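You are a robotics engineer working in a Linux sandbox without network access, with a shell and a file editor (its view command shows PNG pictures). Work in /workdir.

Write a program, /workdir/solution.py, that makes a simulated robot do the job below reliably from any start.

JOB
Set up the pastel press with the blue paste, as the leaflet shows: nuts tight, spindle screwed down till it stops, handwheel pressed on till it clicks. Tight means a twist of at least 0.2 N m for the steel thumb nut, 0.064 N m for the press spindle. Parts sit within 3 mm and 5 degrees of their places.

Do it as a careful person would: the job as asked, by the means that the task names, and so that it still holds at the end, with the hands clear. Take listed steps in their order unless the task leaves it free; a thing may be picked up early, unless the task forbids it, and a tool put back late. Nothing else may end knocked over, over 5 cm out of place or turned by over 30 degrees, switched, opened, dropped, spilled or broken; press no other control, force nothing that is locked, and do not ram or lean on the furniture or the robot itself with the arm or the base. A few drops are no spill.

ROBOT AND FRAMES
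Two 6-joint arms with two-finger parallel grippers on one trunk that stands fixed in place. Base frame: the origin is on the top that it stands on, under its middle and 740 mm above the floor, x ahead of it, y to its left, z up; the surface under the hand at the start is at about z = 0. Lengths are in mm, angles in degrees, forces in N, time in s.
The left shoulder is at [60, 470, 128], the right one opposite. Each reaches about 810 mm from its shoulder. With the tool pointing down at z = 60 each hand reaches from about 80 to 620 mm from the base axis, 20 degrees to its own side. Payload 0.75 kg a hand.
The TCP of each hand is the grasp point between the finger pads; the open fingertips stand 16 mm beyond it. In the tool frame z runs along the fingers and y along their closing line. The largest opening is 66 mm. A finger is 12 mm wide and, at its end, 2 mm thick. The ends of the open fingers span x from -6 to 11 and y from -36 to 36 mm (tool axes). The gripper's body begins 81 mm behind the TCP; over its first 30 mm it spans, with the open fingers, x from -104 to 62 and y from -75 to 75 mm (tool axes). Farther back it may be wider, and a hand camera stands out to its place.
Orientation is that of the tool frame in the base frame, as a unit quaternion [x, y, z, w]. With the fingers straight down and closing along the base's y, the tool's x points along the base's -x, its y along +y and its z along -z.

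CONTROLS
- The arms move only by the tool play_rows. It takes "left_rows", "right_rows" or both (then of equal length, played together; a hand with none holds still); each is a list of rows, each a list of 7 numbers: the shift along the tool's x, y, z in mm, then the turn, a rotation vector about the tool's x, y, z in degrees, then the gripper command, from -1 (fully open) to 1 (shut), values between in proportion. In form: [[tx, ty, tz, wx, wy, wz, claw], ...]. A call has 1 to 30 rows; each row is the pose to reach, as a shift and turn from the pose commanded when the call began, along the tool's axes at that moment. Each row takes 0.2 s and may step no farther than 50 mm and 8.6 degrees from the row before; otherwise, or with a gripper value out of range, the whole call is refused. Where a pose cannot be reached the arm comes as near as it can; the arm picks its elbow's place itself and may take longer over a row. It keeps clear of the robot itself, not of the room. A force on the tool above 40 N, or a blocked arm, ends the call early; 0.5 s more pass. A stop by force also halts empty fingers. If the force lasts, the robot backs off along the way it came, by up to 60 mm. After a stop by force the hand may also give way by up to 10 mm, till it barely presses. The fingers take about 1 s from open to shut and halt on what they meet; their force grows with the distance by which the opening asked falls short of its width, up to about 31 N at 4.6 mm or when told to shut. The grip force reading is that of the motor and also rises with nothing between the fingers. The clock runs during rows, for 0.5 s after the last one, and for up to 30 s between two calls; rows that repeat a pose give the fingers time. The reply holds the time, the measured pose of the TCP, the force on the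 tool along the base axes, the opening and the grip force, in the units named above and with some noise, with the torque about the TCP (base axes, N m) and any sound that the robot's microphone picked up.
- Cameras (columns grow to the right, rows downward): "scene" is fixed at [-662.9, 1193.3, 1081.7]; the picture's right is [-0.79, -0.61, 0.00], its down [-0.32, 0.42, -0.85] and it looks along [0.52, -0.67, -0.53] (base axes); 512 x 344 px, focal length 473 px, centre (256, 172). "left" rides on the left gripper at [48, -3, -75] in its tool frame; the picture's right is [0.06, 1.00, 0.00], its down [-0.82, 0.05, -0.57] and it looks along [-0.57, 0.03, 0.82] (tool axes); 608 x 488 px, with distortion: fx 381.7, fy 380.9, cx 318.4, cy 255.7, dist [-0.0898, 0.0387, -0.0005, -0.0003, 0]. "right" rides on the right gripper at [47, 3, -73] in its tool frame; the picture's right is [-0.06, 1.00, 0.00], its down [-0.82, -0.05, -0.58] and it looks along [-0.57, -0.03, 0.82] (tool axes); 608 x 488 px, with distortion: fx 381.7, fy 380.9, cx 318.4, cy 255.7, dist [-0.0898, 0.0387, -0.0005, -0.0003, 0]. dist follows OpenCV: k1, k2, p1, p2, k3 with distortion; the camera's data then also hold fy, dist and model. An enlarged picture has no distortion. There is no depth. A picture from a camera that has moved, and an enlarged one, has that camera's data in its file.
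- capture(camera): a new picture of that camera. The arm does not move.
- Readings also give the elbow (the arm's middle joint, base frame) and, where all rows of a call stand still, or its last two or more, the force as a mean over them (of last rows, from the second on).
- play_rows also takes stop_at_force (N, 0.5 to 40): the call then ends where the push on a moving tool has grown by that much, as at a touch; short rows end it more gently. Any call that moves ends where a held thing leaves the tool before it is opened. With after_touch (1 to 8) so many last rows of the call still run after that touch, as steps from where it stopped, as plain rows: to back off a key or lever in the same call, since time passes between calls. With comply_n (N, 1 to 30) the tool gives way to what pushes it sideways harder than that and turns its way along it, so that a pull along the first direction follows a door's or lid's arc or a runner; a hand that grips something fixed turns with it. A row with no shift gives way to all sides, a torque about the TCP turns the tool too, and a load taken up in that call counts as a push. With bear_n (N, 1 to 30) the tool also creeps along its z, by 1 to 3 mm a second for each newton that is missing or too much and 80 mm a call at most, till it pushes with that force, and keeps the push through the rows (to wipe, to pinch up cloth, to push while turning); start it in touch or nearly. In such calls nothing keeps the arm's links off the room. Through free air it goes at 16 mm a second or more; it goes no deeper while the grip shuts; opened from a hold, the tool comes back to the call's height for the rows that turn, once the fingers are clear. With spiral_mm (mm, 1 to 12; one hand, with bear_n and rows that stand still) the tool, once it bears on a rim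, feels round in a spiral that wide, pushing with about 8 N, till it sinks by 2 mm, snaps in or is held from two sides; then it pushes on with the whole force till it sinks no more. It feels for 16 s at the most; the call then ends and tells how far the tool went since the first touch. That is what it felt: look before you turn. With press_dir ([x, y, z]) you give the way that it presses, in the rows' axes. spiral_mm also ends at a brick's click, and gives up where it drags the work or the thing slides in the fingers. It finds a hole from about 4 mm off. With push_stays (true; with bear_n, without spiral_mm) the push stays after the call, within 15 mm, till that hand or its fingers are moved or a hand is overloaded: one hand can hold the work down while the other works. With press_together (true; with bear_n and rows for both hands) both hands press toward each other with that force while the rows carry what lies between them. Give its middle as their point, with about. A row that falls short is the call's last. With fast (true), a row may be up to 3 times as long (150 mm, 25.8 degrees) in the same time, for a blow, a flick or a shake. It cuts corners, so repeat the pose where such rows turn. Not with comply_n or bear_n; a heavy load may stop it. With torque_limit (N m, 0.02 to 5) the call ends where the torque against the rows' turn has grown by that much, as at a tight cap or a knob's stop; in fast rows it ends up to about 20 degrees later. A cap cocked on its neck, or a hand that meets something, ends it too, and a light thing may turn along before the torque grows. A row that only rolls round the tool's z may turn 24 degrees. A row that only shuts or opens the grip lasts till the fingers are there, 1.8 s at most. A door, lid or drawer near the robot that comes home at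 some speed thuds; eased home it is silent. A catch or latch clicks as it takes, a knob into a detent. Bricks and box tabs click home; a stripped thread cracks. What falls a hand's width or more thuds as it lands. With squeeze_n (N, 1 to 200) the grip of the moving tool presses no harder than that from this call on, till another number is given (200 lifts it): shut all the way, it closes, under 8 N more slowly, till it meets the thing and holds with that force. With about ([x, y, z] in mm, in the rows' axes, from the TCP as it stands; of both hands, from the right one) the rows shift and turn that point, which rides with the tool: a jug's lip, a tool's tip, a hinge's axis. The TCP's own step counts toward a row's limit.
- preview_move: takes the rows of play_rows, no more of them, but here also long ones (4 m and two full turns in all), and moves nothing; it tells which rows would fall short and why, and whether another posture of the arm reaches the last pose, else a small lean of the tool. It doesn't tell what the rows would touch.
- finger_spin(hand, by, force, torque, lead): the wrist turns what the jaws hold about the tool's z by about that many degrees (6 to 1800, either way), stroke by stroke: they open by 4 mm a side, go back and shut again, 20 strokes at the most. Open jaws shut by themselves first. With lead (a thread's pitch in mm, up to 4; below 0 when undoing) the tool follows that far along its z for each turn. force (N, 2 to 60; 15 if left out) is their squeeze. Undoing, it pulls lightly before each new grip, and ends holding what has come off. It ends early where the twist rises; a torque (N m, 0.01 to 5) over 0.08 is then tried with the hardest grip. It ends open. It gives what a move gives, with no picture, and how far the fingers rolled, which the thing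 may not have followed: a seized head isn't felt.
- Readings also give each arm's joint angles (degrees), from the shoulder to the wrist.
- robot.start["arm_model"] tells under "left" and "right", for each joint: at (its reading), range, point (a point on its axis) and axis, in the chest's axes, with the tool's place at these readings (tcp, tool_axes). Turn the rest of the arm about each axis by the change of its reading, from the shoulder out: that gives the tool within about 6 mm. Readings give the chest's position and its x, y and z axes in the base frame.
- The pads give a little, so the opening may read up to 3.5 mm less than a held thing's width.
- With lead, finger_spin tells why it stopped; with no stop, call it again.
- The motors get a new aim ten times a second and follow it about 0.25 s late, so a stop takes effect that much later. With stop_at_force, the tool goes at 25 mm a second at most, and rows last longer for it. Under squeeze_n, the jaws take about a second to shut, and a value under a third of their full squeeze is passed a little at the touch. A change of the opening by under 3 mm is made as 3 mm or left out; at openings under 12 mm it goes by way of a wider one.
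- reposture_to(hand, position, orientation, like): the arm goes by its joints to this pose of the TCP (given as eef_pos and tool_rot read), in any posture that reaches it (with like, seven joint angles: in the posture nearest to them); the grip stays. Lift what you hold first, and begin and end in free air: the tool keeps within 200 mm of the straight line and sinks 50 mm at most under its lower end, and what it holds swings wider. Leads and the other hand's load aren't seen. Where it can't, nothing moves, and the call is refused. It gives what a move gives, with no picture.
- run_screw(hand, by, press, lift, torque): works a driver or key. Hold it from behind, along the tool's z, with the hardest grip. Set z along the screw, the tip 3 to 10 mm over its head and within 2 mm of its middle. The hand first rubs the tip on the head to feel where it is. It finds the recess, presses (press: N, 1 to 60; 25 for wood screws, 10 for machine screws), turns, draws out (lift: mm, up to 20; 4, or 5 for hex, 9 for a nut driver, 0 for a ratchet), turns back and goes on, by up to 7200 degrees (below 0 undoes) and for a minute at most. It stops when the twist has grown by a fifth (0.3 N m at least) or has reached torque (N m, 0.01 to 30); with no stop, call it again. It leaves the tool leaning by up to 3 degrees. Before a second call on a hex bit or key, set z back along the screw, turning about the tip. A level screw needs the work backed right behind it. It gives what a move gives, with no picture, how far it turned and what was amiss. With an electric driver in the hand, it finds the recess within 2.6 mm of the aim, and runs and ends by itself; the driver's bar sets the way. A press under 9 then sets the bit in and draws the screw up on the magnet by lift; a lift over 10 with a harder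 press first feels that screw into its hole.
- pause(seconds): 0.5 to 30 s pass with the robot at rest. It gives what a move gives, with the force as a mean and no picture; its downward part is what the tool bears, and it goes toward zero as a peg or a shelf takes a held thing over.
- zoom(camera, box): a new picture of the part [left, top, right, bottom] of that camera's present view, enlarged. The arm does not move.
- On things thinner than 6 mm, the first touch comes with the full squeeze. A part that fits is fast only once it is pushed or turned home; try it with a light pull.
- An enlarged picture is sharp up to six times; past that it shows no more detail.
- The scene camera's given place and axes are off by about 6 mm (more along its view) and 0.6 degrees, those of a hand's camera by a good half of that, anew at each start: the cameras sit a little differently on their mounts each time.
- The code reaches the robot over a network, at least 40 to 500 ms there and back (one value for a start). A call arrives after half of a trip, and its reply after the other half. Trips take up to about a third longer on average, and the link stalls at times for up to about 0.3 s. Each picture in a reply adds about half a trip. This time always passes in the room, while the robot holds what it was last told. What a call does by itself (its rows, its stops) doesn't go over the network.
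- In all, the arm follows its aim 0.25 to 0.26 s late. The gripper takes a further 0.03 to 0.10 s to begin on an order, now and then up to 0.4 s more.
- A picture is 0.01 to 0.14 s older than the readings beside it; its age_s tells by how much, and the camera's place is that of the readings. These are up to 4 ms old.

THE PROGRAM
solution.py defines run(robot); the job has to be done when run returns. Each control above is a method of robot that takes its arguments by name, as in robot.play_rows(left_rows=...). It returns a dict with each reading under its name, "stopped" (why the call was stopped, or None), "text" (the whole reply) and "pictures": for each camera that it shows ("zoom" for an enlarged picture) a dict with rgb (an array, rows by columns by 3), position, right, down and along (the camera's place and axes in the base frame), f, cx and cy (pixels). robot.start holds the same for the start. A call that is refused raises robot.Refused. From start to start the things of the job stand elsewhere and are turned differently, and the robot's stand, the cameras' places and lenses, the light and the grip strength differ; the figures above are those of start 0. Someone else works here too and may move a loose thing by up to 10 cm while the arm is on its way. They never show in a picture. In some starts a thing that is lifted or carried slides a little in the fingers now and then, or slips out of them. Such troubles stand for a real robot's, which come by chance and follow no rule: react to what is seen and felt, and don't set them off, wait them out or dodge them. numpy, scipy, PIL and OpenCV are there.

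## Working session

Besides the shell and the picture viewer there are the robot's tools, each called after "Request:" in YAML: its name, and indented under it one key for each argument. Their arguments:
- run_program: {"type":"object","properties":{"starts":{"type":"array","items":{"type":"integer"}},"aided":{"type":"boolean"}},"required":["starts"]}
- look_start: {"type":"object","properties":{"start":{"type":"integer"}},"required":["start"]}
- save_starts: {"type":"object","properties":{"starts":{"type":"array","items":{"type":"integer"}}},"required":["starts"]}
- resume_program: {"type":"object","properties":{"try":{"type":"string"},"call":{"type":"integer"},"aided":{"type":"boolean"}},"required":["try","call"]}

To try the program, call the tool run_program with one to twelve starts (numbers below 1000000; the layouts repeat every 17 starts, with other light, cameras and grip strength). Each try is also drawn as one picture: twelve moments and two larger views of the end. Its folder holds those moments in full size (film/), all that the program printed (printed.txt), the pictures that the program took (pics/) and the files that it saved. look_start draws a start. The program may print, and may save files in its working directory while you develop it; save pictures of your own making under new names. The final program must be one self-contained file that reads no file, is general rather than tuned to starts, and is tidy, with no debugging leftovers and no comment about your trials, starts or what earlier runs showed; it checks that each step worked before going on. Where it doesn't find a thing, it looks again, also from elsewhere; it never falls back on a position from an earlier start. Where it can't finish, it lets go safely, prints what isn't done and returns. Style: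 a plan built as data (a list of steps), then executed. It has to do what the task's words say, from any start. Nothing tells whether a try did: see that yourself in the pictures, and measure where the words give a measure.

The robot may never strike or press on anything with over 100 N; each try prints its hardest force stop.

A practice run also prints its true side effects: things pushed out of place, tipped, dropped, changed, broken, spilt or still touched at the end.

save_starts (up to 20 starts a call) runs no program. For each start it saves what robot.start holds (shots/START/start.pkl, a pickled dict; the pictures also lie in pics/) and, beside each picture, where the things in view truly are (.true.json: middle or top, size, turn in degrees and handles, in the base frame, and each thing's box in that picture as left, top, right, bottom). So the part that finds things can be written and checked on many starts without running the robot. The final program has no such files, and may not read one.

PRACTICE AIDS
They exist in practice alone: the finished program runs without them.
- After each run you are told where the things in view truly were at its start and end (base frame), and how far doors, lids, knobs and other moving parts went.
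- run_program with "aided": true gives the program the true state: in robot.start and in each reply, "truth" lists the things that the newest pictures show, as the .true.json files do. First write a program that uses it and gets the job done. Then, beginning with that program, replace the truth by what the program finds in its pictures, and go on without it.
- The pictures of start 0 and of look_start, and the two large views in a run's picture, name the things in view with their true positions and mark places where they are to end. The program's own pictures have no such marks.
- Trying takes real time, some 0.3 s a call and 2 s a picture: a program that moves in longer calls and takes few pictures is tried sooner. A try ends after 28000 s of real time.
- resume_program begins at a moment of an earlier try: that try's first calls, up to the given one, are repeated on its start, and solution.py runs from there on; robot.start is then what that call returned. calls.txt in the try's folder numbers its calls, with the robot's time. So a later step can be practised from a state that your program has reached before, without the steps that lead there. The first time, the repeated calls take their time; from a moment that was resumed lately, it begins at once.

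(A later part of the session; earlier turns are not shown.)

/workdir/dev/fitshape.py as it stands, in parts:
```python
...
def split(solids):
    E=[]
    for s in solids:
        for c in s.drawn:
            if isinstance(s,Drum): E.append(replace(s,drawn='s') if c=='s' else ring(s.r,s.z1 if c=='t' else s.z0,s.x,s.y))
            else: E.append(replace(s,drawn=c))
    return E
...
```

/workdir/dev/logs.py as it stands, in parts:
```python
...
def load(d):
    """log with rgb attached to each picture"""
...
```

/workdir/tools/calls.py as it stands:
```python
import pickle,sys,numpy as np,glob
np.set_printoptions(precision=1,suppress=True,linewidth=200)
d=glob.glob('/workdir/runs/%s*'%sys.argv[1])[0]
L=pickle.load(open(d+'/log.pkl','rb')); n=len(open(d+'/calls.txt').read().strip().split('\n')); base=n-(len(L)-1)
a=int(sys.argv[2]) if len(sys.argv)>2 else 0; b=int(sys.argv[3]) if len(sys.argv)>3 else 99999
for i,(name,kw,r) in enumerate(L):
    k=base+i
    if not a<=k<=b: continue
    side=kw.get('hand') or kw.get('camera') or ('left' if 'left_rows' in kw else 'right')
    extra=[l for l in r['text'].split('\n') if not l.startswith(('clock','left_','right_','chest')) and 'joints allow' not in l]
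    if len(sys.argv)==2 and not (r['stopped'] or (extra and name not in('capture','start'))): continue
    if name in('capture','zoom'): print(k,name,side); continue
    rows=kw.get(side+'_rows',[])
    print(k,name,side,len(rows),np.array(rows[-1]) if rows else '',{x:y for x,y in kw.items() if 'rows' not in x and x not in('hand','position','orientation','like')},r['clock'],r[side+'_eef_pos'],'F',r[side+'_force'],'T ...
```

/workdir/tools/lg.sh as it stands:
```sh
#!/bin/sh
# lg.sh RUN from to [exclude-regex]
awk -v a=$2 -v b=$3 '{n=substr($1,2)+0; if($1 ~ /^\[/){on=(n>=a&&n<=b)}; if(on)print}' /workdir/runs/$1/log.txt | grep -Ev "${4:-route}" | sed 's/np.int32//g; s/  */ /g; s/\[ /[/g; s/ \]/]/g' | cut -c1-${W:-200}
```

Request:
run_program:
  starts: [14,1,11]
  aided: true

```text
start 14: the program ran to its end; ended at 1208 s after 624 calls; force stops 0; side effects: none; picture: runs/029_start14/film.png
truly, at the start (base frame, mm): catch tray middle [293.0, 88.0, 8.0], turned 80.0 degrees; brass die middle [183.0, 30.0, 16.0], turned 151.0 degrees; steel barrel middle [402.0, 318.0, 35.0], turned -8.0 degrees; blue paste slug middle [421.0, 167.0, 23.0], turned -92.0 degrees; white piston middle [288.0, 233.0, 16.0], turned -126.0 degrees; red yoke middle [546.0, -136.0, 11.0], turned 115.0 degrees; steel thumb nut middle [587.0, -328.0, 8.0], turned 39.0 degrees; black handwheel middle [433.0, -421.0, 9.0], turned -143.0 degrees; press leaflet middle [596.0, 322.0, 133.0], turned -89.0 degrees
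truly, at the end (base frame, mm): catch tray middle [335.0, -99.0, 16.0], turned 90.0 degrees; brass die middle [360.0, -100.0, 54.0], turned 123.0 degrees; steel barrel middle [360.0, -100.0, 93.0], turned 90.0 degrees; white piston middle [359.0, -99.0, 132.0], turned -35.0 degrees; red yoke middle [359.0, -101.0, 167.0], turned -90.0 degrees; steel thumb nut middle [360.0, -42.0, 177.0], turned -113.0 degrees; steel thumb nut middle [360.0, -158.0, 177.0], turned 68.0 degrees; press spindle middle [359.0, -101.0, 186.0], turned 144.0 degrees; black handwheel middle [359.0, -101.0, 219.0], turned -149.0 degrees; press leaflet middle [596.0, 322.0, 133.0], turned -89.0 degrees
While trying to slide the catch tray under the bridge: the tray is not where it was.
While trying to set the barrel on the die: the left arm was stopped on its way.
While trying to tighten the right thumb nut: the nut has left the fingers.

start 1: the program ran to its end; ended at 1456 s after 594 calls; force stops 0; side effects: none; picture: runs/029_start1/film.png
truly, at the start (base frame, mm): catch tray middle [369.0, 274.0, 8.0], turned -6.0 degrees; brass die middle [349.0, 76.0, 16.0], turned 42.0 degrees; steel barrel middle [223.0, 390.0, 35.0], turned 155.0 degrees; blue paste slug middle [261.0, 198.0, 23.0], turned 21.0 degrees; white piston middle [125.0, 202.0, 16.0], turned -70.0 degrees; red yoke middle [166.0, -222.0, 11.0], turned 14.0 degrees; steel thumb nut middle [373.0, -314.0, 8.0], turned 42.0 degrees; steel thumb nut middle [207.0, -383.0, 8.0], turned -99.0 degrees; press spindle middle [414.0, -99.0, 37.0], turned -129.0 degrees; black handwheel middle [415.0, -184.0, 9.0], turned -95.0 degrees; press leaflet middle [611.0, 231.0, 133.0], turned -92.0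 degrees
truly, at the end (base frame, mm): catch tray middle [285.0, -51.0, 16.0], turned 90.0 degrees; brass die middle [309.0, -50.0, 54.0], turned 174.0 degrees; steel barrel middle [309.0, -49.0, 93.0], turned -86.0 degrees; white piston middle [308.0, -49.0, 132.0], turned 59.0 degrees; red yoke middle [310.0, -51.0, 167.0], turned 90.0 degrees; steel thumb nut middle [310.0, -108.0, 177.0], turned -14.0 degrees; steel thumb nut middle [310.0, 8.0, 177.0], turned 57.0 degrees; press spindle middle [310.0, -51.0, 186.0], turned -124.0 degrees; black handwheel middle [310.0, -51.0, 219.0], turned -83.0 degrees
While trying to set the piston on the paste: the piston is not where it was.
While trying to tighten the left thumb nut: the fingers came off the nut.

start 11: the program ran to its end; ended at 1515 s after 718 calls; force stops 0; side effects: none; picture: runs/029_start11/film.png
truly, at the start (base frame, mm): catch tray middle [143.0, 285.0, 8.0], turned -104.0 degrees; brass die middle [485.0, 110.0, 16.0], turned 21.0 degrees; steel barrel middle [484.0, -24.0, 35.0], turned -55.0 degrees; blue paste slug middle [382.0, 214.0, 23.0], turned 153.0 degrees; white piston middle [269.0, 198.0, 16.0], turned 119.0 degrees; red yoke middle [308.0, -377.0, 11.0], turned 35.0 degrees; steel thumb nut middle [207.0, -256.0, 8.0], turned 15.0 degrees; steel thumb nut middle [249.0, -110.0, 8.0], turned 171.0 degrees; press spindle middle [170.0, -35.0, 37.0], turned 47.0 degrees; black handwheel middle [387.0, -126.0, 9.0], turned -123.0 degrees; press leaflet middle [580.0, 380.0, 133.0], turned -83.0 degrees
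truly, at the end (base frame, mm): catch tray middle [285.0, 51.0, 16.0], turned -90.0 degrees; brass die middle [453.0, 47.0, 16.0], turned 101.0 degrees; steel barrel middle [484.0, -24.0, 35.0], turned -55.0 degrees; blue paste slug middle [382.0, 214.0, 23.0], turned 153.0 degrees; white piston middle [269.0, 198.0, 16.0], turned 119.0 degrees; red yoke middle [308.0, -377.0, 11.0], turned 35.0 degrees; steel thumb nut middle [207.0, -256.0, 8.0], turned 15.0 degrees; steel thumb nut middle [249.0, -110.0, 8.0], turned 171.0 degrees; press spindle middle [170.0, -35.0, 37.0], turned 47.0 degrees; black handwheel middle [387.0, -126.0, 9.0], turned -123.0 degrees; press leaflet middle [580.0, 380.0, 133.0], turned -83.0 degrees
While trying to set the die in the bridge: the die has left the fingers.
While trying to set the die in the bridge: no die is to be seen.
While trying to set the die in the bridge: no die is to be seen.
While trying to set the die in the bridge: no die is to be seen.
While trying to set the die in the bridge: no die is to be seen.
While trying to set the die in the bridge: no die is to be seen.
While trying to set the die in the bridge: no die is to be seen.
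While trying to set the die in the bridge: no die is to be seen.
While trying to set the die in the bridge: no die is to be seen.
While trying to set the die in the bridge: no die is to be seen.
```

```bash
cd /workdir; grep -n "TROUBLE\|RELAY\|FAILED\|heard" runs/029_*/log.txt | cut -c1-200 | head -30; W=230 sh tools/lg.sh 029_start11 105 190 "route|settle|lower"
```

```text
runs/029_start1/log.txt:221:[200] TROUBLE the piston is not where it was
runs/029_start1/log.txt:427:[435] TROUBLE the fingers came off the nut
runs/029_start1/log.txt:572:[589]    ! None ['heard: snap']
runs/029_start11/log.txt:128:[132] TROUBLE the die has left the fingers
runs/029_start11/log.txt:193:[198] TROUBLE no die is to be seen
runs/029_start11/log.txt:258:[263] TROUBLE no die is to be seen
runs/029_start11/log.txt:323:[328] TROUBLE no die is to be seen
runs/029_start11/log.txt:388:[393] TROUBLE no die is to be seen
runs/029_start11/log.txt:453:[458] TROUBLE no die is to be seen
runs/029_start11/log.txt:518:[523] TROUBLE no die is to be seen
runs/029_start11/log.txt:583:[588] TROUBLE no die is to be seen
runs/029_start11/log.txt:648:[653] TROUBLE no die is to be seen
runs/029_start11/log.txt:713:[718] TROUBLE no die is to be seen
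runs/029_start11/log.txt:714:[718] FAILED Traceback (most recent call last):
runs/029_start14/log.txt:55:[70] TROUBLE the tray is not where it was
runs/029_start14/log.txt:179:[169] TROUBLE the left arm was stopped on its way
runs/029_start14/log.txt:332:[285] TROUBLE the nut has left the fingers
runs/029_start14/log.txt:623:[619]    ! None ['heard: snap']
[106] reached [2.56 -1.34 -1.64]
[107] gripped [2.54 -1.26 -1.33] 50.4 33.0 [1.1 0.8 -0.2]
[108] slide [-4.45 1.19 0.82] [-2.7 -7.7 0.]
[109] slide [-1.94 1.55 1.11] [-2.6 -7.8 -0.8]
[110] slide [0.58 0.97 0.87] [-0.8 -3.7 -0.4]
[111] slide [1. 1.12 0.86] [-4.5 -8.8 0.6]
[112] slide [1.03 1.54 0.87] [-5.7 -10. 1.6]
[113] slide [1.1 1.66 0.95] [-7.1 -9.3 0.5]
[118] locate tray 0.98 97 0.41 [0.16 1.37 0.15 0.05 -0.15 -0.37]
[118] TRUTH tray true-believed [0.5 1. 0.35] at [-25. 1. 16.] yaw -90.0 tilt 0 believed tilt 0.0
[119] CHECKPOINT done 1 tray 242.4
[119] ACTION deliver die 242.4
[119] GRIP die left cost 24.61 lean 0.0 [483.91 111.65 0.]
[122] sight die 0.92 357 [-0.32 0.95 0.41 0. 0.03 -0.44]
[124] sight die 0.88 509 [-0.02 0.09 0.21 0.04 -0.04 -0.]
[129] reached [1.18 0.05 0.13]
[130] gripped [1.15 -0.1 0.32] 38.4 32.6 [-0.5 0.4 -0.1]
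[132] ! stopped in row 19 (left hand): the held thing left the tool; the commanded pose is now the measured one []
[132] ! cut short stopped in row 19 (left hand): the held thing left the tool; the commanded pose is now the measured one
[132] TROUBLE the die has left the fingers
[134] anchored True
[135] ACTION deliver die 281.3
[139] rated [('die', 0.48, 0.92, [451.0, 49.0])]
[141] rated [('die', 0.49, 0.94, [451.0, 49.0])]
[143] rated []
[146] rated [('die', 0.45, 0.88, [451.0, 49.0])]
[149] rated [('die', 0.45, 0.78, [451.0, 49.0]), ('die', 0.2, 0.4, [441.0, 62.0])]
[151] rated [('die', 0.31, 0.58, [446.0, 59.0])]
[154] rated []
[156] rated [('die', 0.26, 0.67, [450.0, 49.0]), ('die', 0.18, 0.43, [441.0, 62.0]), ('die', 0.15, 0.42, [677.0, -346.0]), ('die', 0.13, 0.35, [708.0, -318.0])]
[159] rated []
[161] rated [('die', 0.28, 0.35, [450.0, 52.0])]
[163] rated []
[166] rated [('die', 0.33, 0.36, [617.0, -326.0])]
[168] rated []
[170] rated []
[173] rated []
[176] rated []
[179] rated []
[181] rated []
[183] rated []
[186] rated []
[189] rated []
```

```bash
cd /workdir && python3 - <<'E'
import pickle
for run,name in (('029_start11','brass die'),('029_start14','steel thumb nut')):
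    L=pickle.load(open(f'runs/{run}/log.pkl','rb')); last=set()
    for i,(n,kw,r) in enumerate(L[:330]):
        for t in r.get('truth',[]):
            k=str((t['centre'],t['tilt'],t['foot_top_z']))
            if t['name']==name and k not in last: print(run,i,r['clock'] if 'clock' in r else '',k); last.add(k)
E
python3 tools/calls.py 029_start11 128 134 | cut -c1-250;  python3 tools/calls.py 029_start14 280 287 | cut -c1-250; python3 tools/calls.py 029_start14 166 172 | cut -c1-450; W=230 sh tools/lg.sh 029_start14 160 215 "settle|lower "
```

```text
029_start11 0 0.0 ([485.0, 110.0, 16.0], 0, [0.0, 32.0])
029_start11 131 272.3 ([484.0, 110.0, 59.0], 0, [42.0, 75.0])
029_start11 132 277.5 ([453.0, 47.0, 16.0], 180, [0.0, 32.0])
029_start14 0 0.0 ([587.0, -328.0, 8.0], 0, [0.0, 15.0])
029_start14 9  ([444.0, -284.0, 8.0], 0, [0.0, 15.0])
029_start14 283 537.0 ([588.0, -328.0, 8.0], 0, [0.0, 15.0])
029_start14 284 539.0 ([588.0, -328.0, 50.0], 0, [42.0, 58.0])
029_start14 285 541.4 ([550.0, -274.0, 8.0], 0, [0.0, 15.0])
029_start14 297 556.8 ([445.0, -284.0, 8.0], 0, [0.0, 15.0])
029_start14 298 559.1 ([445.0, -284.0, 53.0], 0, [46.0, 61.0])
029_start14 299 565.3 ([355.0, -153.0, 238.0], 1, [230.0, 245.0])
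029_start14 301 568.8 ([361.0, -158.0, 196.0], 0, [188.0, 203.0])
029_start14 302 571.0 ([360.0, -159.0, 196.0], 0, [189.0, 204.0])
029_start14 303 573.1 ([360.0, -158.0, 198.0], 1, [190.0, 205.0])
029_start14 305 575.0 ([360.0, -158.0, 190.0], 0, [182.0, 198.0])
029_start14 306 576.1 ([360.0, -158.0, 185.0], 0, [177.0, 193.0])
029_start14 308 578.0 ([360.0, -158.0, 185.0], 0, [178.0, 193.0])
029_start14 321 600.8 ([360.0, -158.0, 184.0], 0, [176.0, 191.0])
029_start14 325 610.6 ([360.0, -158.0, 183.0], 0, [175.0, 190.0])
029_start14 329 620.4 ([360.0, -158.0, 182.0], 0, [174.0, 189.0])
128 play_rows left 3 [ 0.3 -0.3  7.   0.   0.   0.  -0.7] {} 267.5 [482.4, 110.2, 40.5] F [-1.0, -0.2, 2.1] T [0.05, 0.1, -0.02] w 55.9 0.1 None []
129 play_rows left 1 [ -0.1   3.2 -14.6  -1.2   1.1  -0.2  -0.7] {} 268.4 [482.1, 110.5, 40.0] F [1.5, -0.7, -0.1] T [0.09, 0.02, 0.01] w 55.9 0.0 None []
130 play_rows left 1 [0. 0. 0. 0. 0. 0. 1.] {'squeeze_n': 200} 270.0 [482.1, 110.4, 40.2] F [-0.5, 0.4, -0.1] T [0.0, -0.03, -0.02] w 38.4 32.6 None []
131 play_rows left 8 [ -1.4   3.6 -59.7  -1.1   0.8   0.5   1. ] {} 272.3 [481.2, 110.2, 82.6] F [1.0, -0.4, -4.4] T [-0.11, -0.08, 0.05] w 38.4 32.8 None []
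132 play_rows left 30 [-183.7   18.6  -39.     2.1   -0.7 -108.5    1. ] {} 277.5 [359.2, 44.5, 138.7] F [-1.7, 2.1, -0.9] T [-0.1, 0.0, 0.02] w 0.0 22.8 stopped in row 19 (left hand): the held thing left the tool; the commanded pose is now the measu
133 play_rows left 1 [0.  0.  0.  0.  0.  0.  0.7] {} 278.5 [358.5, 43.9, 138.7] F [0.4, -0.5, 0.8] T [0.07, 0.0, -0.03] w 10.1 0.0 None []
134 reposture_to left 0  {} 279.4 [358.2, 44.3, 139.2] F [-2.4, 2.8, -2.2] T [-0.12, -0.03, -0.01] w 10.1 0.0 None []
280 play_rows right 3 [ 0.1 -0.2  7.   0.   0.   0.  -0.3] {} 534.1 [588.7, -326.9, 23.4] F [1.5, 1.8, 2.1] T [-0.05, 0.1, 0.02] w 43.5 0.0 None ['stops so far: 1']
281 play_rows right 2 [ 0.1 -0.1  3.   0.   0.   0.  -0.3] {} 535.1 [589.1, -327.0, 20.3] F [1.6, 0.4, 1.1] T [-0.04, 0.09, 0.01] w 43.5 0.1 None ['stops so far: 1']
282 play_rows right 1 [ -4.5   0.1 -15.3   0.3  -1.5   0.   -0.3] {} 535.9 [589.1, -327.1, 21.5] F [-2.5, -0.8, -1.1] T [-0.01, 0.05, 0.04] w 43.5 0.1 None ['stops so far: 1']
283 play_rows right 1 [0. 0. 0. 0. 0. 0. 1.] {'squeeze_n': 200} 537.0 [589.3, -327.1, 21.7] F [-4.1, -0.6, -0.2] T [0.04, 0.02, 0.01] w 25.2 32.8 None ['stops so far: 1']
284 play_rows right 7 [ -3.3   0.9 -61.2   0.1  -1.5  -0.2   1. ] {} 539.0 [589.7, -327.1, 64.2] F [-1.2, 0.0, -3.4] T [0.02, -0.12, 0.04] w 25.2 33.5 None ['stops so far: 1']
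285 play_rows right 16 [ 163.9  242.3 -178.8   -2.1    2.   -24.1    1. ] {} 541.4 [511.2, -231.0, 148.3] F [0.6, 0.1, -0.7] T [0.03, -0.01, 0.02] w 0.0 23.5 stopped in row 7 (right hand): the held thing left the tool; the commanded pose is now the m
286 play_rows right 1 [0.  0.  0.  0.  0.  0.  0.7] {} 542.4 [511.3, -231.0, 148.3] F [0.7, 0.4, 0.4] T [0.02, 0.03, 0.01] w 10.0 0.1 None ['stops so far: 1']
287 reposture_to right 0  {} 543.2 [510.8, -231.4, 147.4] F [6.7, 2.6, 2.2] T [0.01, 0.11, 0.0] w 10.0 0.1 None ['stops so far: 1']
166 play_rows left 3 [-6.1 -0.1  3.5  0.   0.   0.   1. ] {} 334.9 [351.8, -105.2, 130.9] F [-0.1, -1.8, -2.2] T [0.06, 0.11, 0.13] w 48.6 31.7 None []
167 play_rows left 3 [-6.1 -0.1  3.5  0.   0.   0.   1. ] {} 336.1 [353.0, -106.5, 129.6] F [0.4, -8.4, 8.8] T [0.29, 0.08, 0.08] w 48.3 30.5 None []
168 play_rows left 6 [21.1  0.6 -9.4  0.2  1.3  0.5  1. ] {} 337.9 [353.1, -106.6, 143.6] F [0.5, -3.1, -2.8] T [-0.03, 0.05, 0.01] w 48.3 30.2 None []
169 play_rows left 7 [ 47.1  -9.7 -21.7 -11.   -0.7   5.3   1. ] {} 339.5 [355.2, -106.4, 119.9] F [-2.0, 8.9, -3.9] T [-0.05, 0.0, -0.09] w 48.3 30.6 stopped in row 5 (left hand): the arm was blocked; the commanded pose is now the measured one ['stops so far: 1', 'stopped in row 5 (left hand): the arm was blocked; the commanded pose is now the measured one']
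170 reposture_to left 0  {} 340.3 [355.4, -106.4, 119.9] F [-1.2, 1.7, -4.0] T [-0.04, 0.07, -0.05] w 48.3 30.3 None ['stops so far: 1']
171 play_rows left 6 [ 42.9  -8.8 -19.7  -0.4   0.5  -1.5   1. ] {} 342.1 [360.8, -105.6, 142.9] F [0.9, -0.2, -5.8] T [-0.08, -0.07, -0.11] w 48.3 30.7 None ['stops so far: 1']
172 play_rows left 6 [ 16.9  -6.8 -16.1  -5.1   1.1  -1.7   1. ] {} 344.0 [356.8, -99.7, 170.9] F [2.7, -10.4, -4.0] T [0.08, 0.11, 0.12] w 48.3 30.7 None ['stops so far: 1']
[165] held barrel 0.91 353 [-0.04 0. 0.02 -0.01 0.14 -0.01]
[165] sight press 0.88 133 [0.59 -0.01 -0.37 -0.02 -0.13 0.]
[165] sight die 0.69 179 [-0.06 0.54 -0.03 -0.02 0.02 0.04]
[165] hover [-0.45 0.76 2.03 0.36 -0.27 0.29]
[165] TRUTH barrel true-believed [0.23 0.2 -0.03] at [1. -1. 111.] yaw 100.0 tilt 0 believed tilt 0.45
[167] lowered 11.15 (0, 0) [2.71 -3.27 11.37]
[168] route [0, (1)] 1 4.85 [143.9 176.64] [10.36 12.71]
[169] ! stopped in row 5 (left hand): the arm was blocked; the commanded pose is now the measured one []
[169] ! cut short stopped in row 5 (left hand): the arm was blocked; the commanded pose is now the measured one
[169] TROUBLE the left arm was stopped on its way
[170] anchored True
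[171] ACTION deliver barrel 342.1
[171] route [0, (1)] 1 4.38 [143.24 176.64] [8.64 12.71]
[173] held barrel 0.95 364 [0.34 -0. -1.01 0.13 -2.29 0.23]
[173] sight press 0.86 161 [-0.28 0.14 0.32 -0.02 0.05 0.06]
[173] sight die 0.58 152 [0.51 1.36 0.22 -0.02 -0. 0.06]
[173] hover [-1.46 -3.69 37.79 -0.55 -2.6 0.21]
[173] TRUTH barrel true-believed [0.12 0.03 0.25] at [4. 2. 147.] yaw 90.0 tilt 3 believed tilt 2.66
[176] held barrel 0.93 364 [-0. -0.01 -0.01 0.01 -0.05 0.02]
[176] sight press 0.89 140 [0.35 -0.19 -0.17 -0.03 -0.08 -0.08]
[176] sight die 0.65 164 [0.48 1.38 0.14 0. 0.05 0.05]
[176] hover [0.55 -0. 0.26 0.25 -0.1 0.38]
[176] TRUTH barrel true-believed [0.26 0.13 -0.26] at [0. 0. 109.] yaw 90.0 tilt 0 believed tilt 0.27
[180] lowered 0.06 (0, 0) [-0.62 0.25 0.07]
[184] locate barrel 0.96 297 0.08 [0.78 -0.19 -0. -0.11 -0.04 0.]
[184] TRUTH barrel true-believed [-0.19 0.38 0.] at [0. 0. 93.] yaw 90.0 tilt 0 believed tilt 0.0
[185] CHECKPOINT done 3 barrel 360.8
[185] ACTION deliver slug 360.8
[185] GRIP slug left cost 32.85 lean 45.0 [422.04 165.35 0.]
[185] route [0, (22), (1)] 17 30.43 [149.24 159.12 115.7] [20.67 40.]
[188] sight slug 0.9 185 [0.37 -0.4 -0.03 0.02 0.05 0.13]
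[190] sight slug 0.83 271 [0.18 0.25 0.07 0.06 0.01 0.4]
[195] reached [-0.68 0.58 0.39]
[196] gripped [-0.21 0.15 0.63] 37.6 4.5 [0.3 -1.9 0.]
[197] route [0, (46), (41), (1)] 31 41.46 [96.39 272.09 272.56 222.46] [40. 32.6]
[200] held slug 0.9 288 [1.1 0.04 0.98 0.07 -2.64 -0.07]
[200] sight press 0.77 13 [-0.04 0. -0. 0. 0. -0.]
[200] sight barrel 1.0 29 [0.26 -0.23 0.39 -0. 0. -0.07]
[200] hover [-0.21 2.81 39.03 -0.11 -2.49 -0.4]
[200] TRUTH slug true-believed [-0.2 0.59 -0.01] at [2. 2. 194.] yaw 129.0 tilt 3 believed tilt 2.49
[202] held slug 0.84 288 [0.04 0. 0.01 -0. 0.14 0.]
[202] sight press 0.78 18 [-0.08 -0.06 -0.01 0.01 -0.03 -0.01]
[202] sight barrel 0.95 39 [0.08 -0.06 0.1 0.01 0.01 -0.06]
[202] hover [-0.42 0.41 5.96 0.37 -0.13 0.02]
[202] TRUTH slug true-believed [0.33 0.57 0.04] at [0. 1. 161.] yaw 129.0 tilt 1 believed tilt 0.39
[209] lowered 0.54 (0, 0) [-0.96 0.64 0.63]
[213] locate slug 0.91 33 1.16 [0.32 -0.05 0.45 -0.23 -0.05 -0.]
[213] TRUTH slug true-believed [0.54 -0.93 0.] at [0. -1. 93.] yaw 129.0 tilt 0 believed tilt 0.0
[214] CHECKPOINT done 4 slug 413.9
[214] ACTION deliver piston 413.9
[214] GRIP piston left cost 39.99 lean 45.0 [288.59 231.65 0.]
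[214] route [0, (99), (1)] 7 25.35 [188.33 148.22 99.08] [11.72 40.]
```

```bash
cd /workdir && W=200 sh tools/lg.sh 029_start1 295 560 "route|settle|lower |TRUTH"
```

```text
[296] wind 310 0.05 25.9 [1.9 0.8 3.6] [0.05 -0.01 -0.77] 176.62
[300] wind 310 0.04 25.5 [2.9 1.9 -0.2] [0.2 0.39 -0.8] 175.55
[304] wind 310 0.05 25.3 [-0.2 -0.9 0.] [-0.11 -0.07 -0.6] 174.47
[308] wind 310 0.05 25.9 [-0.1 -1.1 0.] [0.1 -0.21 -0.3] 173.39
[312] wind 310 0.04 25.8 [2.1 0.9 0.6] [0.06 0.22 0.08] 172.32
[316] wind 237.6 0.03 25.3 [1.8 1.7 1.9] [0.14 -0.22 0.34] 171.24
[320] wind 15 0.01 25.3 [1.4 2.4 -0.1] [0.16 -0.04 1.28] 170.42
[321] wind 15 0.04 25.3 [3.6 4.9 -0.2] [0.09 -0.13 1.35] 170.36
[322] wind 15 0.04 25.3 [3.1 3. 0.6] [0.08 -0.12 1.32] 170.31
[323] wind 15 0.03 25.3 [3.1 3.6 0.] [0.17 -0.18 1.32] 170.26
[324] wind 15 0.04 25.3 [3.1 4. -1.3] [0.07 -0.15 1.33] 170.21
[325] wind 15 0.02 25.3 [2.9 5.5 0.5] [0.07 -0.23 1.23] 170.16
[326] wind 15 0.03 25.3 [3.3 4. 0.1] [0.07 -0.22 1.34] 170.1
[327] wind 15 0.04 25.3 [3.6 3.8 -1.] [0.04 -0.05 1.01] 170.05
[328] wind 15 0.12 25.3 [5. 5.9 0.] [-0.08 -0.09 1.] 170.0
[329] wind 14.9 0.35 25.3 [1.4 3.3 0.6] [-0.12 -0.2 1.09] 169.95
[330] wind 2.5 0.4 25.3 [1.9 -0.2 -0.6] [-0.33 -0.45 1.14] 169.9
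[334] locate nut 0.8 124 0.32 [-0.38 0.23 0.67 0.05 0.72 -0.]
[335] CHECKPOINT done 7 nut 797.6
[335] ACTION deliver nut 797.6
[335] GRIP nut right cost 12.62 lean 20.0 [203.72 -383.79 0.]
[337] sight nut 0.87 92 [0.15 -0.18 -0.04 -0.01 0.01 0.12]
[339] sight nut 1.0 128 [0.26 0.02 -0.59 0.01 -0.01 0.01]
[342] reached [-0.87 1.02 0.22]
[343] gripped [-0.85 0.97 0.28] 25.2 28.7 [0.9 0.4 -0.4]
[347] held nut 0.81 135 [0.14 0.13 -0.19 -0.02 0.08 -0.01]
[347] sight press 0.99 172 [-0.14 0.07 -0.39 0.01 0.07 -0.04]
[347] hover [3.11 -4.46 44.87 -0.11 0.18 -0.24]
[349] held nut 0.67 135 [0.08 0.05 -0.06 -0.01 0.04 -0.]
[349] sight press 0.96 114 [-0.08 -0.01 -0.12 -0.02 0.07 -0.04]
[349] hover [-0.08 0.17 -0.2 -0.14 0.09 0.08]
[351] lowered 0.43 (0, 0) [-0.07 -0.3 0.44]
[355] locate nut 0.99 90 0.36 [0.51 0.11 1.86 -0.01 0.07 -0.]
[355] ACTION screw_down nut 843.7
[355] STROKE left 160 10.0
[359] sight nut 0.79 142 [-0.03 0.39 -1.33 0.01 0. -0.09]
[361] sight nut 0.79 157 [-0.05 0.14 -1.47 0.01 0.01 -0.06]
[365] wind 160 0.01 25.8 [-5.7 7.7 -0.3] [0.91 0.51 -0.46] 179.24
[369] wind 160 0.09 25.8 [-3.8 6. 0.3] [0.88 0.38 0.88] 178.68
[373] wind 160 0.01 25.3 [-4.8 6.4 -0.1] [0.73 0.35 0.59] 178.13
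[377] wind 160 0.0 25.8 [-5.3 7.5 -0.2] [0.61 0.39 0.86] 177.57
[381] wind 160 0.07 25.9 [-4.7 7.4 -0.3] [0.95 0.54 0.64] 177.02
[385] wind 160 0.07 25.3 [-4.4 5.7 -0.1] [0.79 0.36 0.72] 176.46
[389] wind 160 0.08 25.5 [-5.1 6.4 -0.3] [0.64 0.05 1.28] 175.91
[393] wind 160 0.02 25.9 [-4.9 7.7 -0.6] [0.92 0.4 1.15] 175.35
[397] wind 160 0.04 25.3 [-5.9 7.7 -0.2] [0.94 0.56 1.26] 174.8
[401] wind 160 0.03 25.5 [-5.7 8.6 -0.1] [0.82 0.29 1.14] 174.24
[405] wind 160 0.03 25.9 [-6.3 7. -0.7] [0.52 0.17 1.52] 173.68
[409] wind 160 -0.01 25.5 [-5.4 7.9 0.2] [0.86 0.62 1.33] 173.13
[413] wind 160 0.06 25.3 [-4.3 6.1 -0.3] [0.58 0.49 2.13] 172.57
[417] ! stopped in row 18 (left hand): the torque grew by the amount asked; the commanded pose is now the measured one []
[417] ! cut short stopped in row 18 (left hand): the torque grew by the amount asked; the commanded pose is now the measured one
[417] wind 120.12 -0.23 25.3 [1.5 -2.1 7.5] [0.34 0.04 1.67] 172.02
[421] anchored True
[424] sight nut 0.82 133 [-0.03 -0.03 -1.05 0.01 -0.02 -0.07]
[426] sight nut 0.81 156 [-0.23 -0.2 -1.41 0.02 -0.02 -0.01]
[431] wind 15 0.34 25.6 [0.6 -7.3 3.1] [-3.89 -0.12 -0.12] 171.6
[432] wind 2.5 0.08 25.3 [-1.4 -2.6 0.6] [-4.37 0.22 -0.13] 171.55
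[433] wind 15 0.35 24.6 [-4. 0. 2.6] [-7.09 2.05 -0.13] 171.54
[434] wind 2.5 0.1 23.9 [-5.8 3. 0.7] [-7.62 2.91 -0.19] 171.49
[435] wind 15 0.09 20.9 [-9.9 12.5 2.3] [-9.22 6.48 -0.08] 171.48
[435] TROUBLE the fingers came off the nut
[438] locate nut 0.84 139 0.22 [-0.03 -0.04 -1.24 0.18 0.84 0.]
[438] ACTION screw_down nut 1125.3
[438] STROKE left 170 10.0
[440] sight nut 0.8 139 [-0.36 -0.34 -1.05 0.01 -0.03 -0.07]
[442] sight nut 0.8 153 [0.05 -0.1 -1.25 0.02 -0.01 -0.01]
[446] ! stopped in row 4 (left hand): the torque grew by the amount asked; the commanded pose is now the measured one []
[446] ! cut short stopped in row 4 (left hand): the torque grew by the amount asked; the commanded pose is now the measured one
[446] wind 14.41 -0.07 25.3 [-2.2 5.5 -1.] [-3.09 -0.37 1.56] 171.48
[450] anchored True
[453] sight nut 0.76 136 [-0.26 -0.24 -0.86 0.01 -0.02 -0.03]
[455] sight nut 0.81 156 [0.14 0.07 -1.18 0.02 0. 0.12]
[460] wind 15 0.4 25.5 [3.8 -8.5 -3.2] [0.68 0.21 -5.35] 171.43
[461] wind 2.5 0.38 25.6 [5. -9.8 -2.5] [0.7 0.11 -5.1] 171.38
[465] locate nut 0.87 130 0.27 [0.1 -0.15 0.08 -0.4 0.68 -0.]
[466] CHECKPOINT done 8 nut 1177.7
[466] ACTION deliver spindle 1177.7
[466] GRIP spindle right cost 3.86 lean 0.0 [411.59 -100.82 0.]
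[469] sight spindle 0.85 97 [0.44 -0.06 -0.23 0.01 -0.01 -0.18]
[471] sight spindle 0.82 146 [-0.14 0.08 0.28 0. -0.01 -0.11]
[475] reached [0.73 0.89 0.08]
[476] gripped [-0.31 0.82 -0.17] 26.7 29.3 [-1.3 -1.2 0.6]
[479] held spindle 0.85 168 [0.81 -0.01 -0.29 -0.64 0.14 -0.]
[479] sight press 0.91 90 [0.2 0.21 0.11 0. 0.01 0.]
[479] sight yoke 0.69 236 [0.4 0.37 0.42 -0. -0.05 -0.18]
[479] hover [-9.59 4.42 41.8 0.38 0.12 0.19]
[483] held spindle 0.87 171 [0.01 0.03 -0.1 -0.16 0.09 -0.]
[483] sight press 0.9 91 [-0.2 0.22 0.19 0.01 0. 0.03]
[483] sight yoke 0.77 261 [-0.12 -0.13 0.63 0.02 -0.04 -0.14]
[483] hover [0.18 0.24 -0.31 -0.04 0.58 0.21]
[488] lowered -0.22 (0, 0) [-0.12 0.04 -0.22]
[492] locate spindle 0.9 117 0.34 [0.58 -0.14 0.36 0.42 -0.48 0.]
[492] ACTION screw_down spindle 1232.8
[492] STROKE right 260 0.0
[494] sight spindle 0.87 112 [-0.38 -0.98 -0.28 0.02 0.01 0.02]
[496] sight spindle 0.9 140 [-0.1 -0.42 -0.24 0.03 0. -0.04]
[503] wind 260 0.03 26.9 [0.4 -1.3 0.4] [-0.14 -0.39 -0.53] 159.5
[507] wind 260 -0.01 26.7 [2.1 1.4 2.1] [-0.24 0.17 -1.07] 158.24
[511] wind 260 0.01 26.9 [2.3 2.2 2.5] [-0.15 -0.24 -0.33] 156.97
[515] wind 260 -0.01 26.7 [1.9 0.9 -0.3] [-0.16 -0.33 -0.67] 155.71
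[519] wind 260 0.0 26.7 [1.8 0.2 0.4] [-0.49 0.47 -1.01] 154.44
[523] wind 260 -0.0 26.9 [0.9 -0.4 -0.2] [-0.13 -0.07 0.13] 153.18
[527] wind 260 -0.0 26.7 [3.8 3.3 7.4] [-0.24 0.22 0.49] 151.92
[531] wind 220.0 -0.03 26.9 [4.2 5.5 6.1] [-0.39 0.12 0.86] 150.65
[535] wind 10 0.0 26.7 [3.3 5.3 8.3] [-0.33 0.17 1.96] 149.58
[536] wind 10 0.02 26.7 [1.5 2.4 0.5] [-0.46 0.01 1.98] 149.53
[537] wind 9.34 0.04 26.7 [2.5 2.2 0.3] [-0.49 -0.1 1.98] 149.49
[538] wind 7.27 0.03 26.7 [2.4 2.1 -0.5] [-0.46 -0.05 1.93] 149.44
[539] wind 8.72 0.04 26.7 [1.7 3.3 0.2] [-0.44 -0.02 1.98] 149.41
[540] wind 7.5 0.04 26.7 [1.7 4.5 -0.5] [-0.44 0.01 2.06] 149.36
[541] wind 7.91 0.02 26.7 [2.5 3.7 0.] [-0.34 0.06 2.] 149.33
[542] wind 8.81 0.03 26.7 [4.8 7.9 3.2] [-0.4 -0.08 2.27] 149.29
[543] wind 8.51 0.02 26.7 [2. 4.3 -1.] [-0.47 -0.16 2.27] 149.25
[544] wind 9.29 -0.01 26.7 [3.9 5.8 0.5] [-0.36 -0.01 2.23] 149.2
[545] wind 10 0.01 26.7 [3.2 5. -0.5] [-0.34 -0.03 2.31] 149.16
[546] wind 9.94 0.04 26.7 [5.2 6.8 2.5] [-0.4 0.14 2.04] 149.11
[547] wind 7.39 0.04 26.7 [4.4 6.3 1.] [-0.33 0.16 2.02] 149.06
[548] wind 7.79 0.04 26.7 [4.2 6.7 1.8] [-0.29 0.11 2.] 149.03
[549] wind 7.55 0.12 26.7 [4.8 6.5 0.7] [-0.24 0.07 2.04] 148.99
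[550] wind 2.5 0.05 26.7 [5.1 5.7 0.6] [-0.15 0.07 2.02] 148.95
[551] wind 7.09 0.09 26.7 [4.1 7.5 5.1] [-0.16 -0.08 2.18] 148.94
[552] wind 3.65 0.15 26.7 [4.1 4.3 -1.8] [-0.13 -0.25 2.14] 148.9
[556] locate spindle 0.88 115 0.35 [-0.59 0.18 0.59 0.23 0.66 0.]
[557] CHECKPOINT done 9 spindle 1375.8
[557] ACTION deliver handwheel 1375.8
[557] GRIP handwheel right cost 6.8 lean 10.0 [411.53 -185.6 0.]
[559] sight handwheel 0.86 175 [-0.04 -0.1 0.31 0. -0.01 0.66]
```

```bash
cd /workdir && python3 - <<'E'
import pickle,numpy as np
np.set_printoptions(precision=1,suppress=True,linewidth=200)
L=pickle.load(open('runs/029_start14/log.pkl','rb'))
for i in range(160,182):
    n,kw,r=L[i]
    if n=='capture': continue
    print(i,n,np.delete(r['left_joint angles'],2),r['left_eef_pos'],r['left_force'],[(t['centre'],t['tilt']) for t in r.get('truth',[]) if 'barrel' in t['name']])
print(np.array(L[169][1]['left_rows'])); print(L[169][2]['text'][-300:])
E
```

```text
160 play_rows [ 77.9  57.7  31.7 -57.7  80.1 -98.1] [352.6, -102.4, 136.0] [-1.7, 8.2, -4.4] [([361.0, -100.0, 111.0], 1)]
161 play_rows [ 78.   58.9  30.  -57.6  80.5 -98.7] [352.1, -104.2, 133.3] [-1.8, 10.4, -3.3] [([360.0, -102.0, 108.0], 0)]
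162 play_rows [ 78.   58.4  30.7 -57.7  80.2 -98.2] [352.5, -104.1, 134.7] [-0.6, 3.9, -3.1] [([361.0, -101.0, 109.0], 1)]
163 play_rows [ 77.9  58.   31.6 -57.7  80.  -98. ] [352.8, -102.6, 133.2] [-2.5, 6.1, -2.7] [([361.0, -100.0, 108.0], 0)]
164 play_rows [ 77.9  58.4  30.3 -57.6  80.4 -98.6] [352.6, -103.8, 136.5] [-1.4, 8.4, -3.5] [([361.0, -101.0, 111.0], 0)]
166 play_rows [ 78.   58.6  31.  -57.8  79.8 -97.4] [351.8, -105.2, 130.9] [-0.1, -1.8, -2.2] [([360.0, -103.0, 105.0], 1)]
167 play_rows [ 78.2  58.6  32.3 -59.7  78.9 -96.8] [353.0, -106.5, 129.6] [0.4, -8.4, 8.8] [([361.0, -104.0, 105.0], 0)]
168 play_rows [ 78.2  59.2  28.4 -59.2  80.7 -99.5] [353.1, -106.6, 143.6] [0.5, -3.1, -2.8] [([361.0, -104.0, 119.0], 0)]
169 play_rows [  77.2   52.8   44.   -58.1   70.5 -101.2] [355.2, -106.4, 119.9] [-2.0, 8.9, -3.9] [([362.0, -102.0, 96.0], 6)]
170 reposture_to [  77.2   53.    43.7  -58.1   70.7 -101.3] [355.4, -106.4, 119.9] [-1.2, 1.7, -4.0] [([362.0, -102.0, 96.0], 6)]
171 play_rows [  76.6   52.8   39.5  -56.9   72.7 -106.2] [360.8, -105.6, 142.9] [0.9, -0.2, -5.8] [([368.0, -102.0, 118.0], 6)]
172 play_rows [  76.3   44.3   50.5  -57.2   66.  -101.9] [356.8, -99.7, 170.9] [2.7, -10.4, -4.0] [([364.0, -98.0, 147.0], 3)]
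174 play_rows [ 77.   45.4  56.7 -63.   62.3 -92.5] [353.5, -101.6, 135.5] [1.3, -0.8, -1.9] [([362.0, -100.0, 112.0], 0)]
175 play_rows [ 77.2  45.4  57.1 -63.3  62.3 -91.9] [351.5, -101.5, 133.0] [0.4, -1.5, -1.1] [([360.0, -100.0, 109.0], 0)]
177 play_rows [ 77.3  45.7  57.9 -64.   61.8 -90.8] [351.2, -101.4, 127.6] [-0.4, -1.4, -0.9] [([360.0, -100.0, 104.0], 0)]
178 play_rows [ 77.3  46.4  58.1 -64.4  61.5 -90.1] [351.3, -101.8, 119.4] [-0.5, 1.2, -2.0] [([360.0, -100.0, 96.0], 0)]
179 play_rows [ 77.3  46.4  58.3 -64.5  61.4 -89.6] [351.3, -101.7, 118.0] [0.6, -1.7, -1.3] [([360.0, -100.0, 94.0], 0)]
180 play_rows [ 77.3  46.5  58.4 -64.6  61.4 -89.6] [351.1, -101.7, 116.8] [-1.0, 2.3, -0.2] [([360.0, -100.0, 93.0], 0)]
181 play_rows [ 77.3  46.5  58.4 -64.7  61.3 -89.7] [351.1, -101.9, 116.8] [1.7, -6.0, -2.1] [([360.0, -100.0, 93.0], 0)]
[[ 22.5  -2.   -9.9  -1.9   0.3  -0.8   1. ]
 [ 30.3  -2.2 -12.3  -4.2   0.1   0.8   1. ]
 [ 40.4  -4.9 -16.8  -7.8  -0.3   3.2   1. ]
 [ 45.4  -8.1 -20.2 -10.1  -0.6   4.7   1. ]
 [ 47.1  -9.7 -21.7 -11.   -0.7   5.3   1. ]
 [ 47.1  -9.7 -21.7 -11.   -0.7   5.3   1. ]
 [ 47.1  -9.7 -21.7 -11.   -0.7   5.3   1. ]]
bow: [-16.0, -470.1, 424.0]
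left joints allow a turn about the tool's z of: [70.0, -270.0]
chest position: [-0.2, -0.1, 128.2]
chest axes: [[1.0, 0.0, 0.0], [0.0, 1.0, 0.0], [0.0, 0.0, 1.0]]
stops so far: 1
stopped in row 5 (left hand): the arm was blocked; the commanded pose is now the measured one
```

```bash
cd /workdir && cat > tools/drops.py <<'E'
import pickle,glob,sys,numpy as np
for f in sorted(glob.glob('/workdir/runs/%s*/log.pkl'%(sys.argv[1] if len(sys.argv)>1 else '0'))):
    try: L=pickle.load(open(f,'rb'))
    except Exception: continue
    for i,(n,kw,r) in enumerate(L):
        if 'left the tool' in str(r.get('stopped')):
            side='left' if 'left_rows' in kw else 'right'
            j=max(k for k in range(i) if 'squeeze_n' in L[k][1]) if any('squeeze_n' in L[k][1] for k in range(i)) else 0
            p=np.array(L[j][2][side+'_eef_pos']); T=L[j][2].get('truth')
            name=min(T,key=lambda t:np.linalg.norm(p-t['centre']))['name'] if T else '?'
            after=[(t['centre'],t['tilt']) for k in range(i,min(i+12,len(L))) for t in L[k][2].get('truth',[]) if t['name']==name]
            print(f.split('/')[-2],i,name,'picked',p,'dt',round(r['clock']-L[j][2]['clock'],1),'hand',r[side+'_eef_pos'],after[:1],after[-1:])
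E
python3 tools/drops.py; ls runs/029_start11/pics | sed -n 45,56p
```

```text
017_start0 13 catch tray picked [230.9 308.   19.5] dt 7.1 hand [266.5, 286.0, 336.8] [([260.0, 316.0, 8.0], 1)] [([260.0, 316.0, 8.0], 1)]
028_start9 122 brass die picked [171.5 270.7  36.3] dt 10.2 hand [223.7, 27.0, 124.9] [([198.0, 62.0, 16.0], 0)] [([198.0, 62.0, 16.0], 0)]
029_start11 132 brass die picked [482.1 110.4  40.2] dt 7.5 hand [359.2, 44.5, 138.7] [([453.0, 47.0, 16.0], 180)] [([453.0, 47.0, 16.0], 180)]
029_start14 285 steel thumb nut picked [ 589.3 -327.1   21.7] dt 4.4 hand [511.2, -231.0, 148.3] [([550.0, -274.0, 8.0], 0)] [([444.0, -284.0, 8.0], 0)]
057_right.json
057_right.png
059_right.json
059_right.png
061_right.json
061_right.png
064_right.json
064_right.png
066_right.json
066_right.png
069_right.json
069_right.png
```

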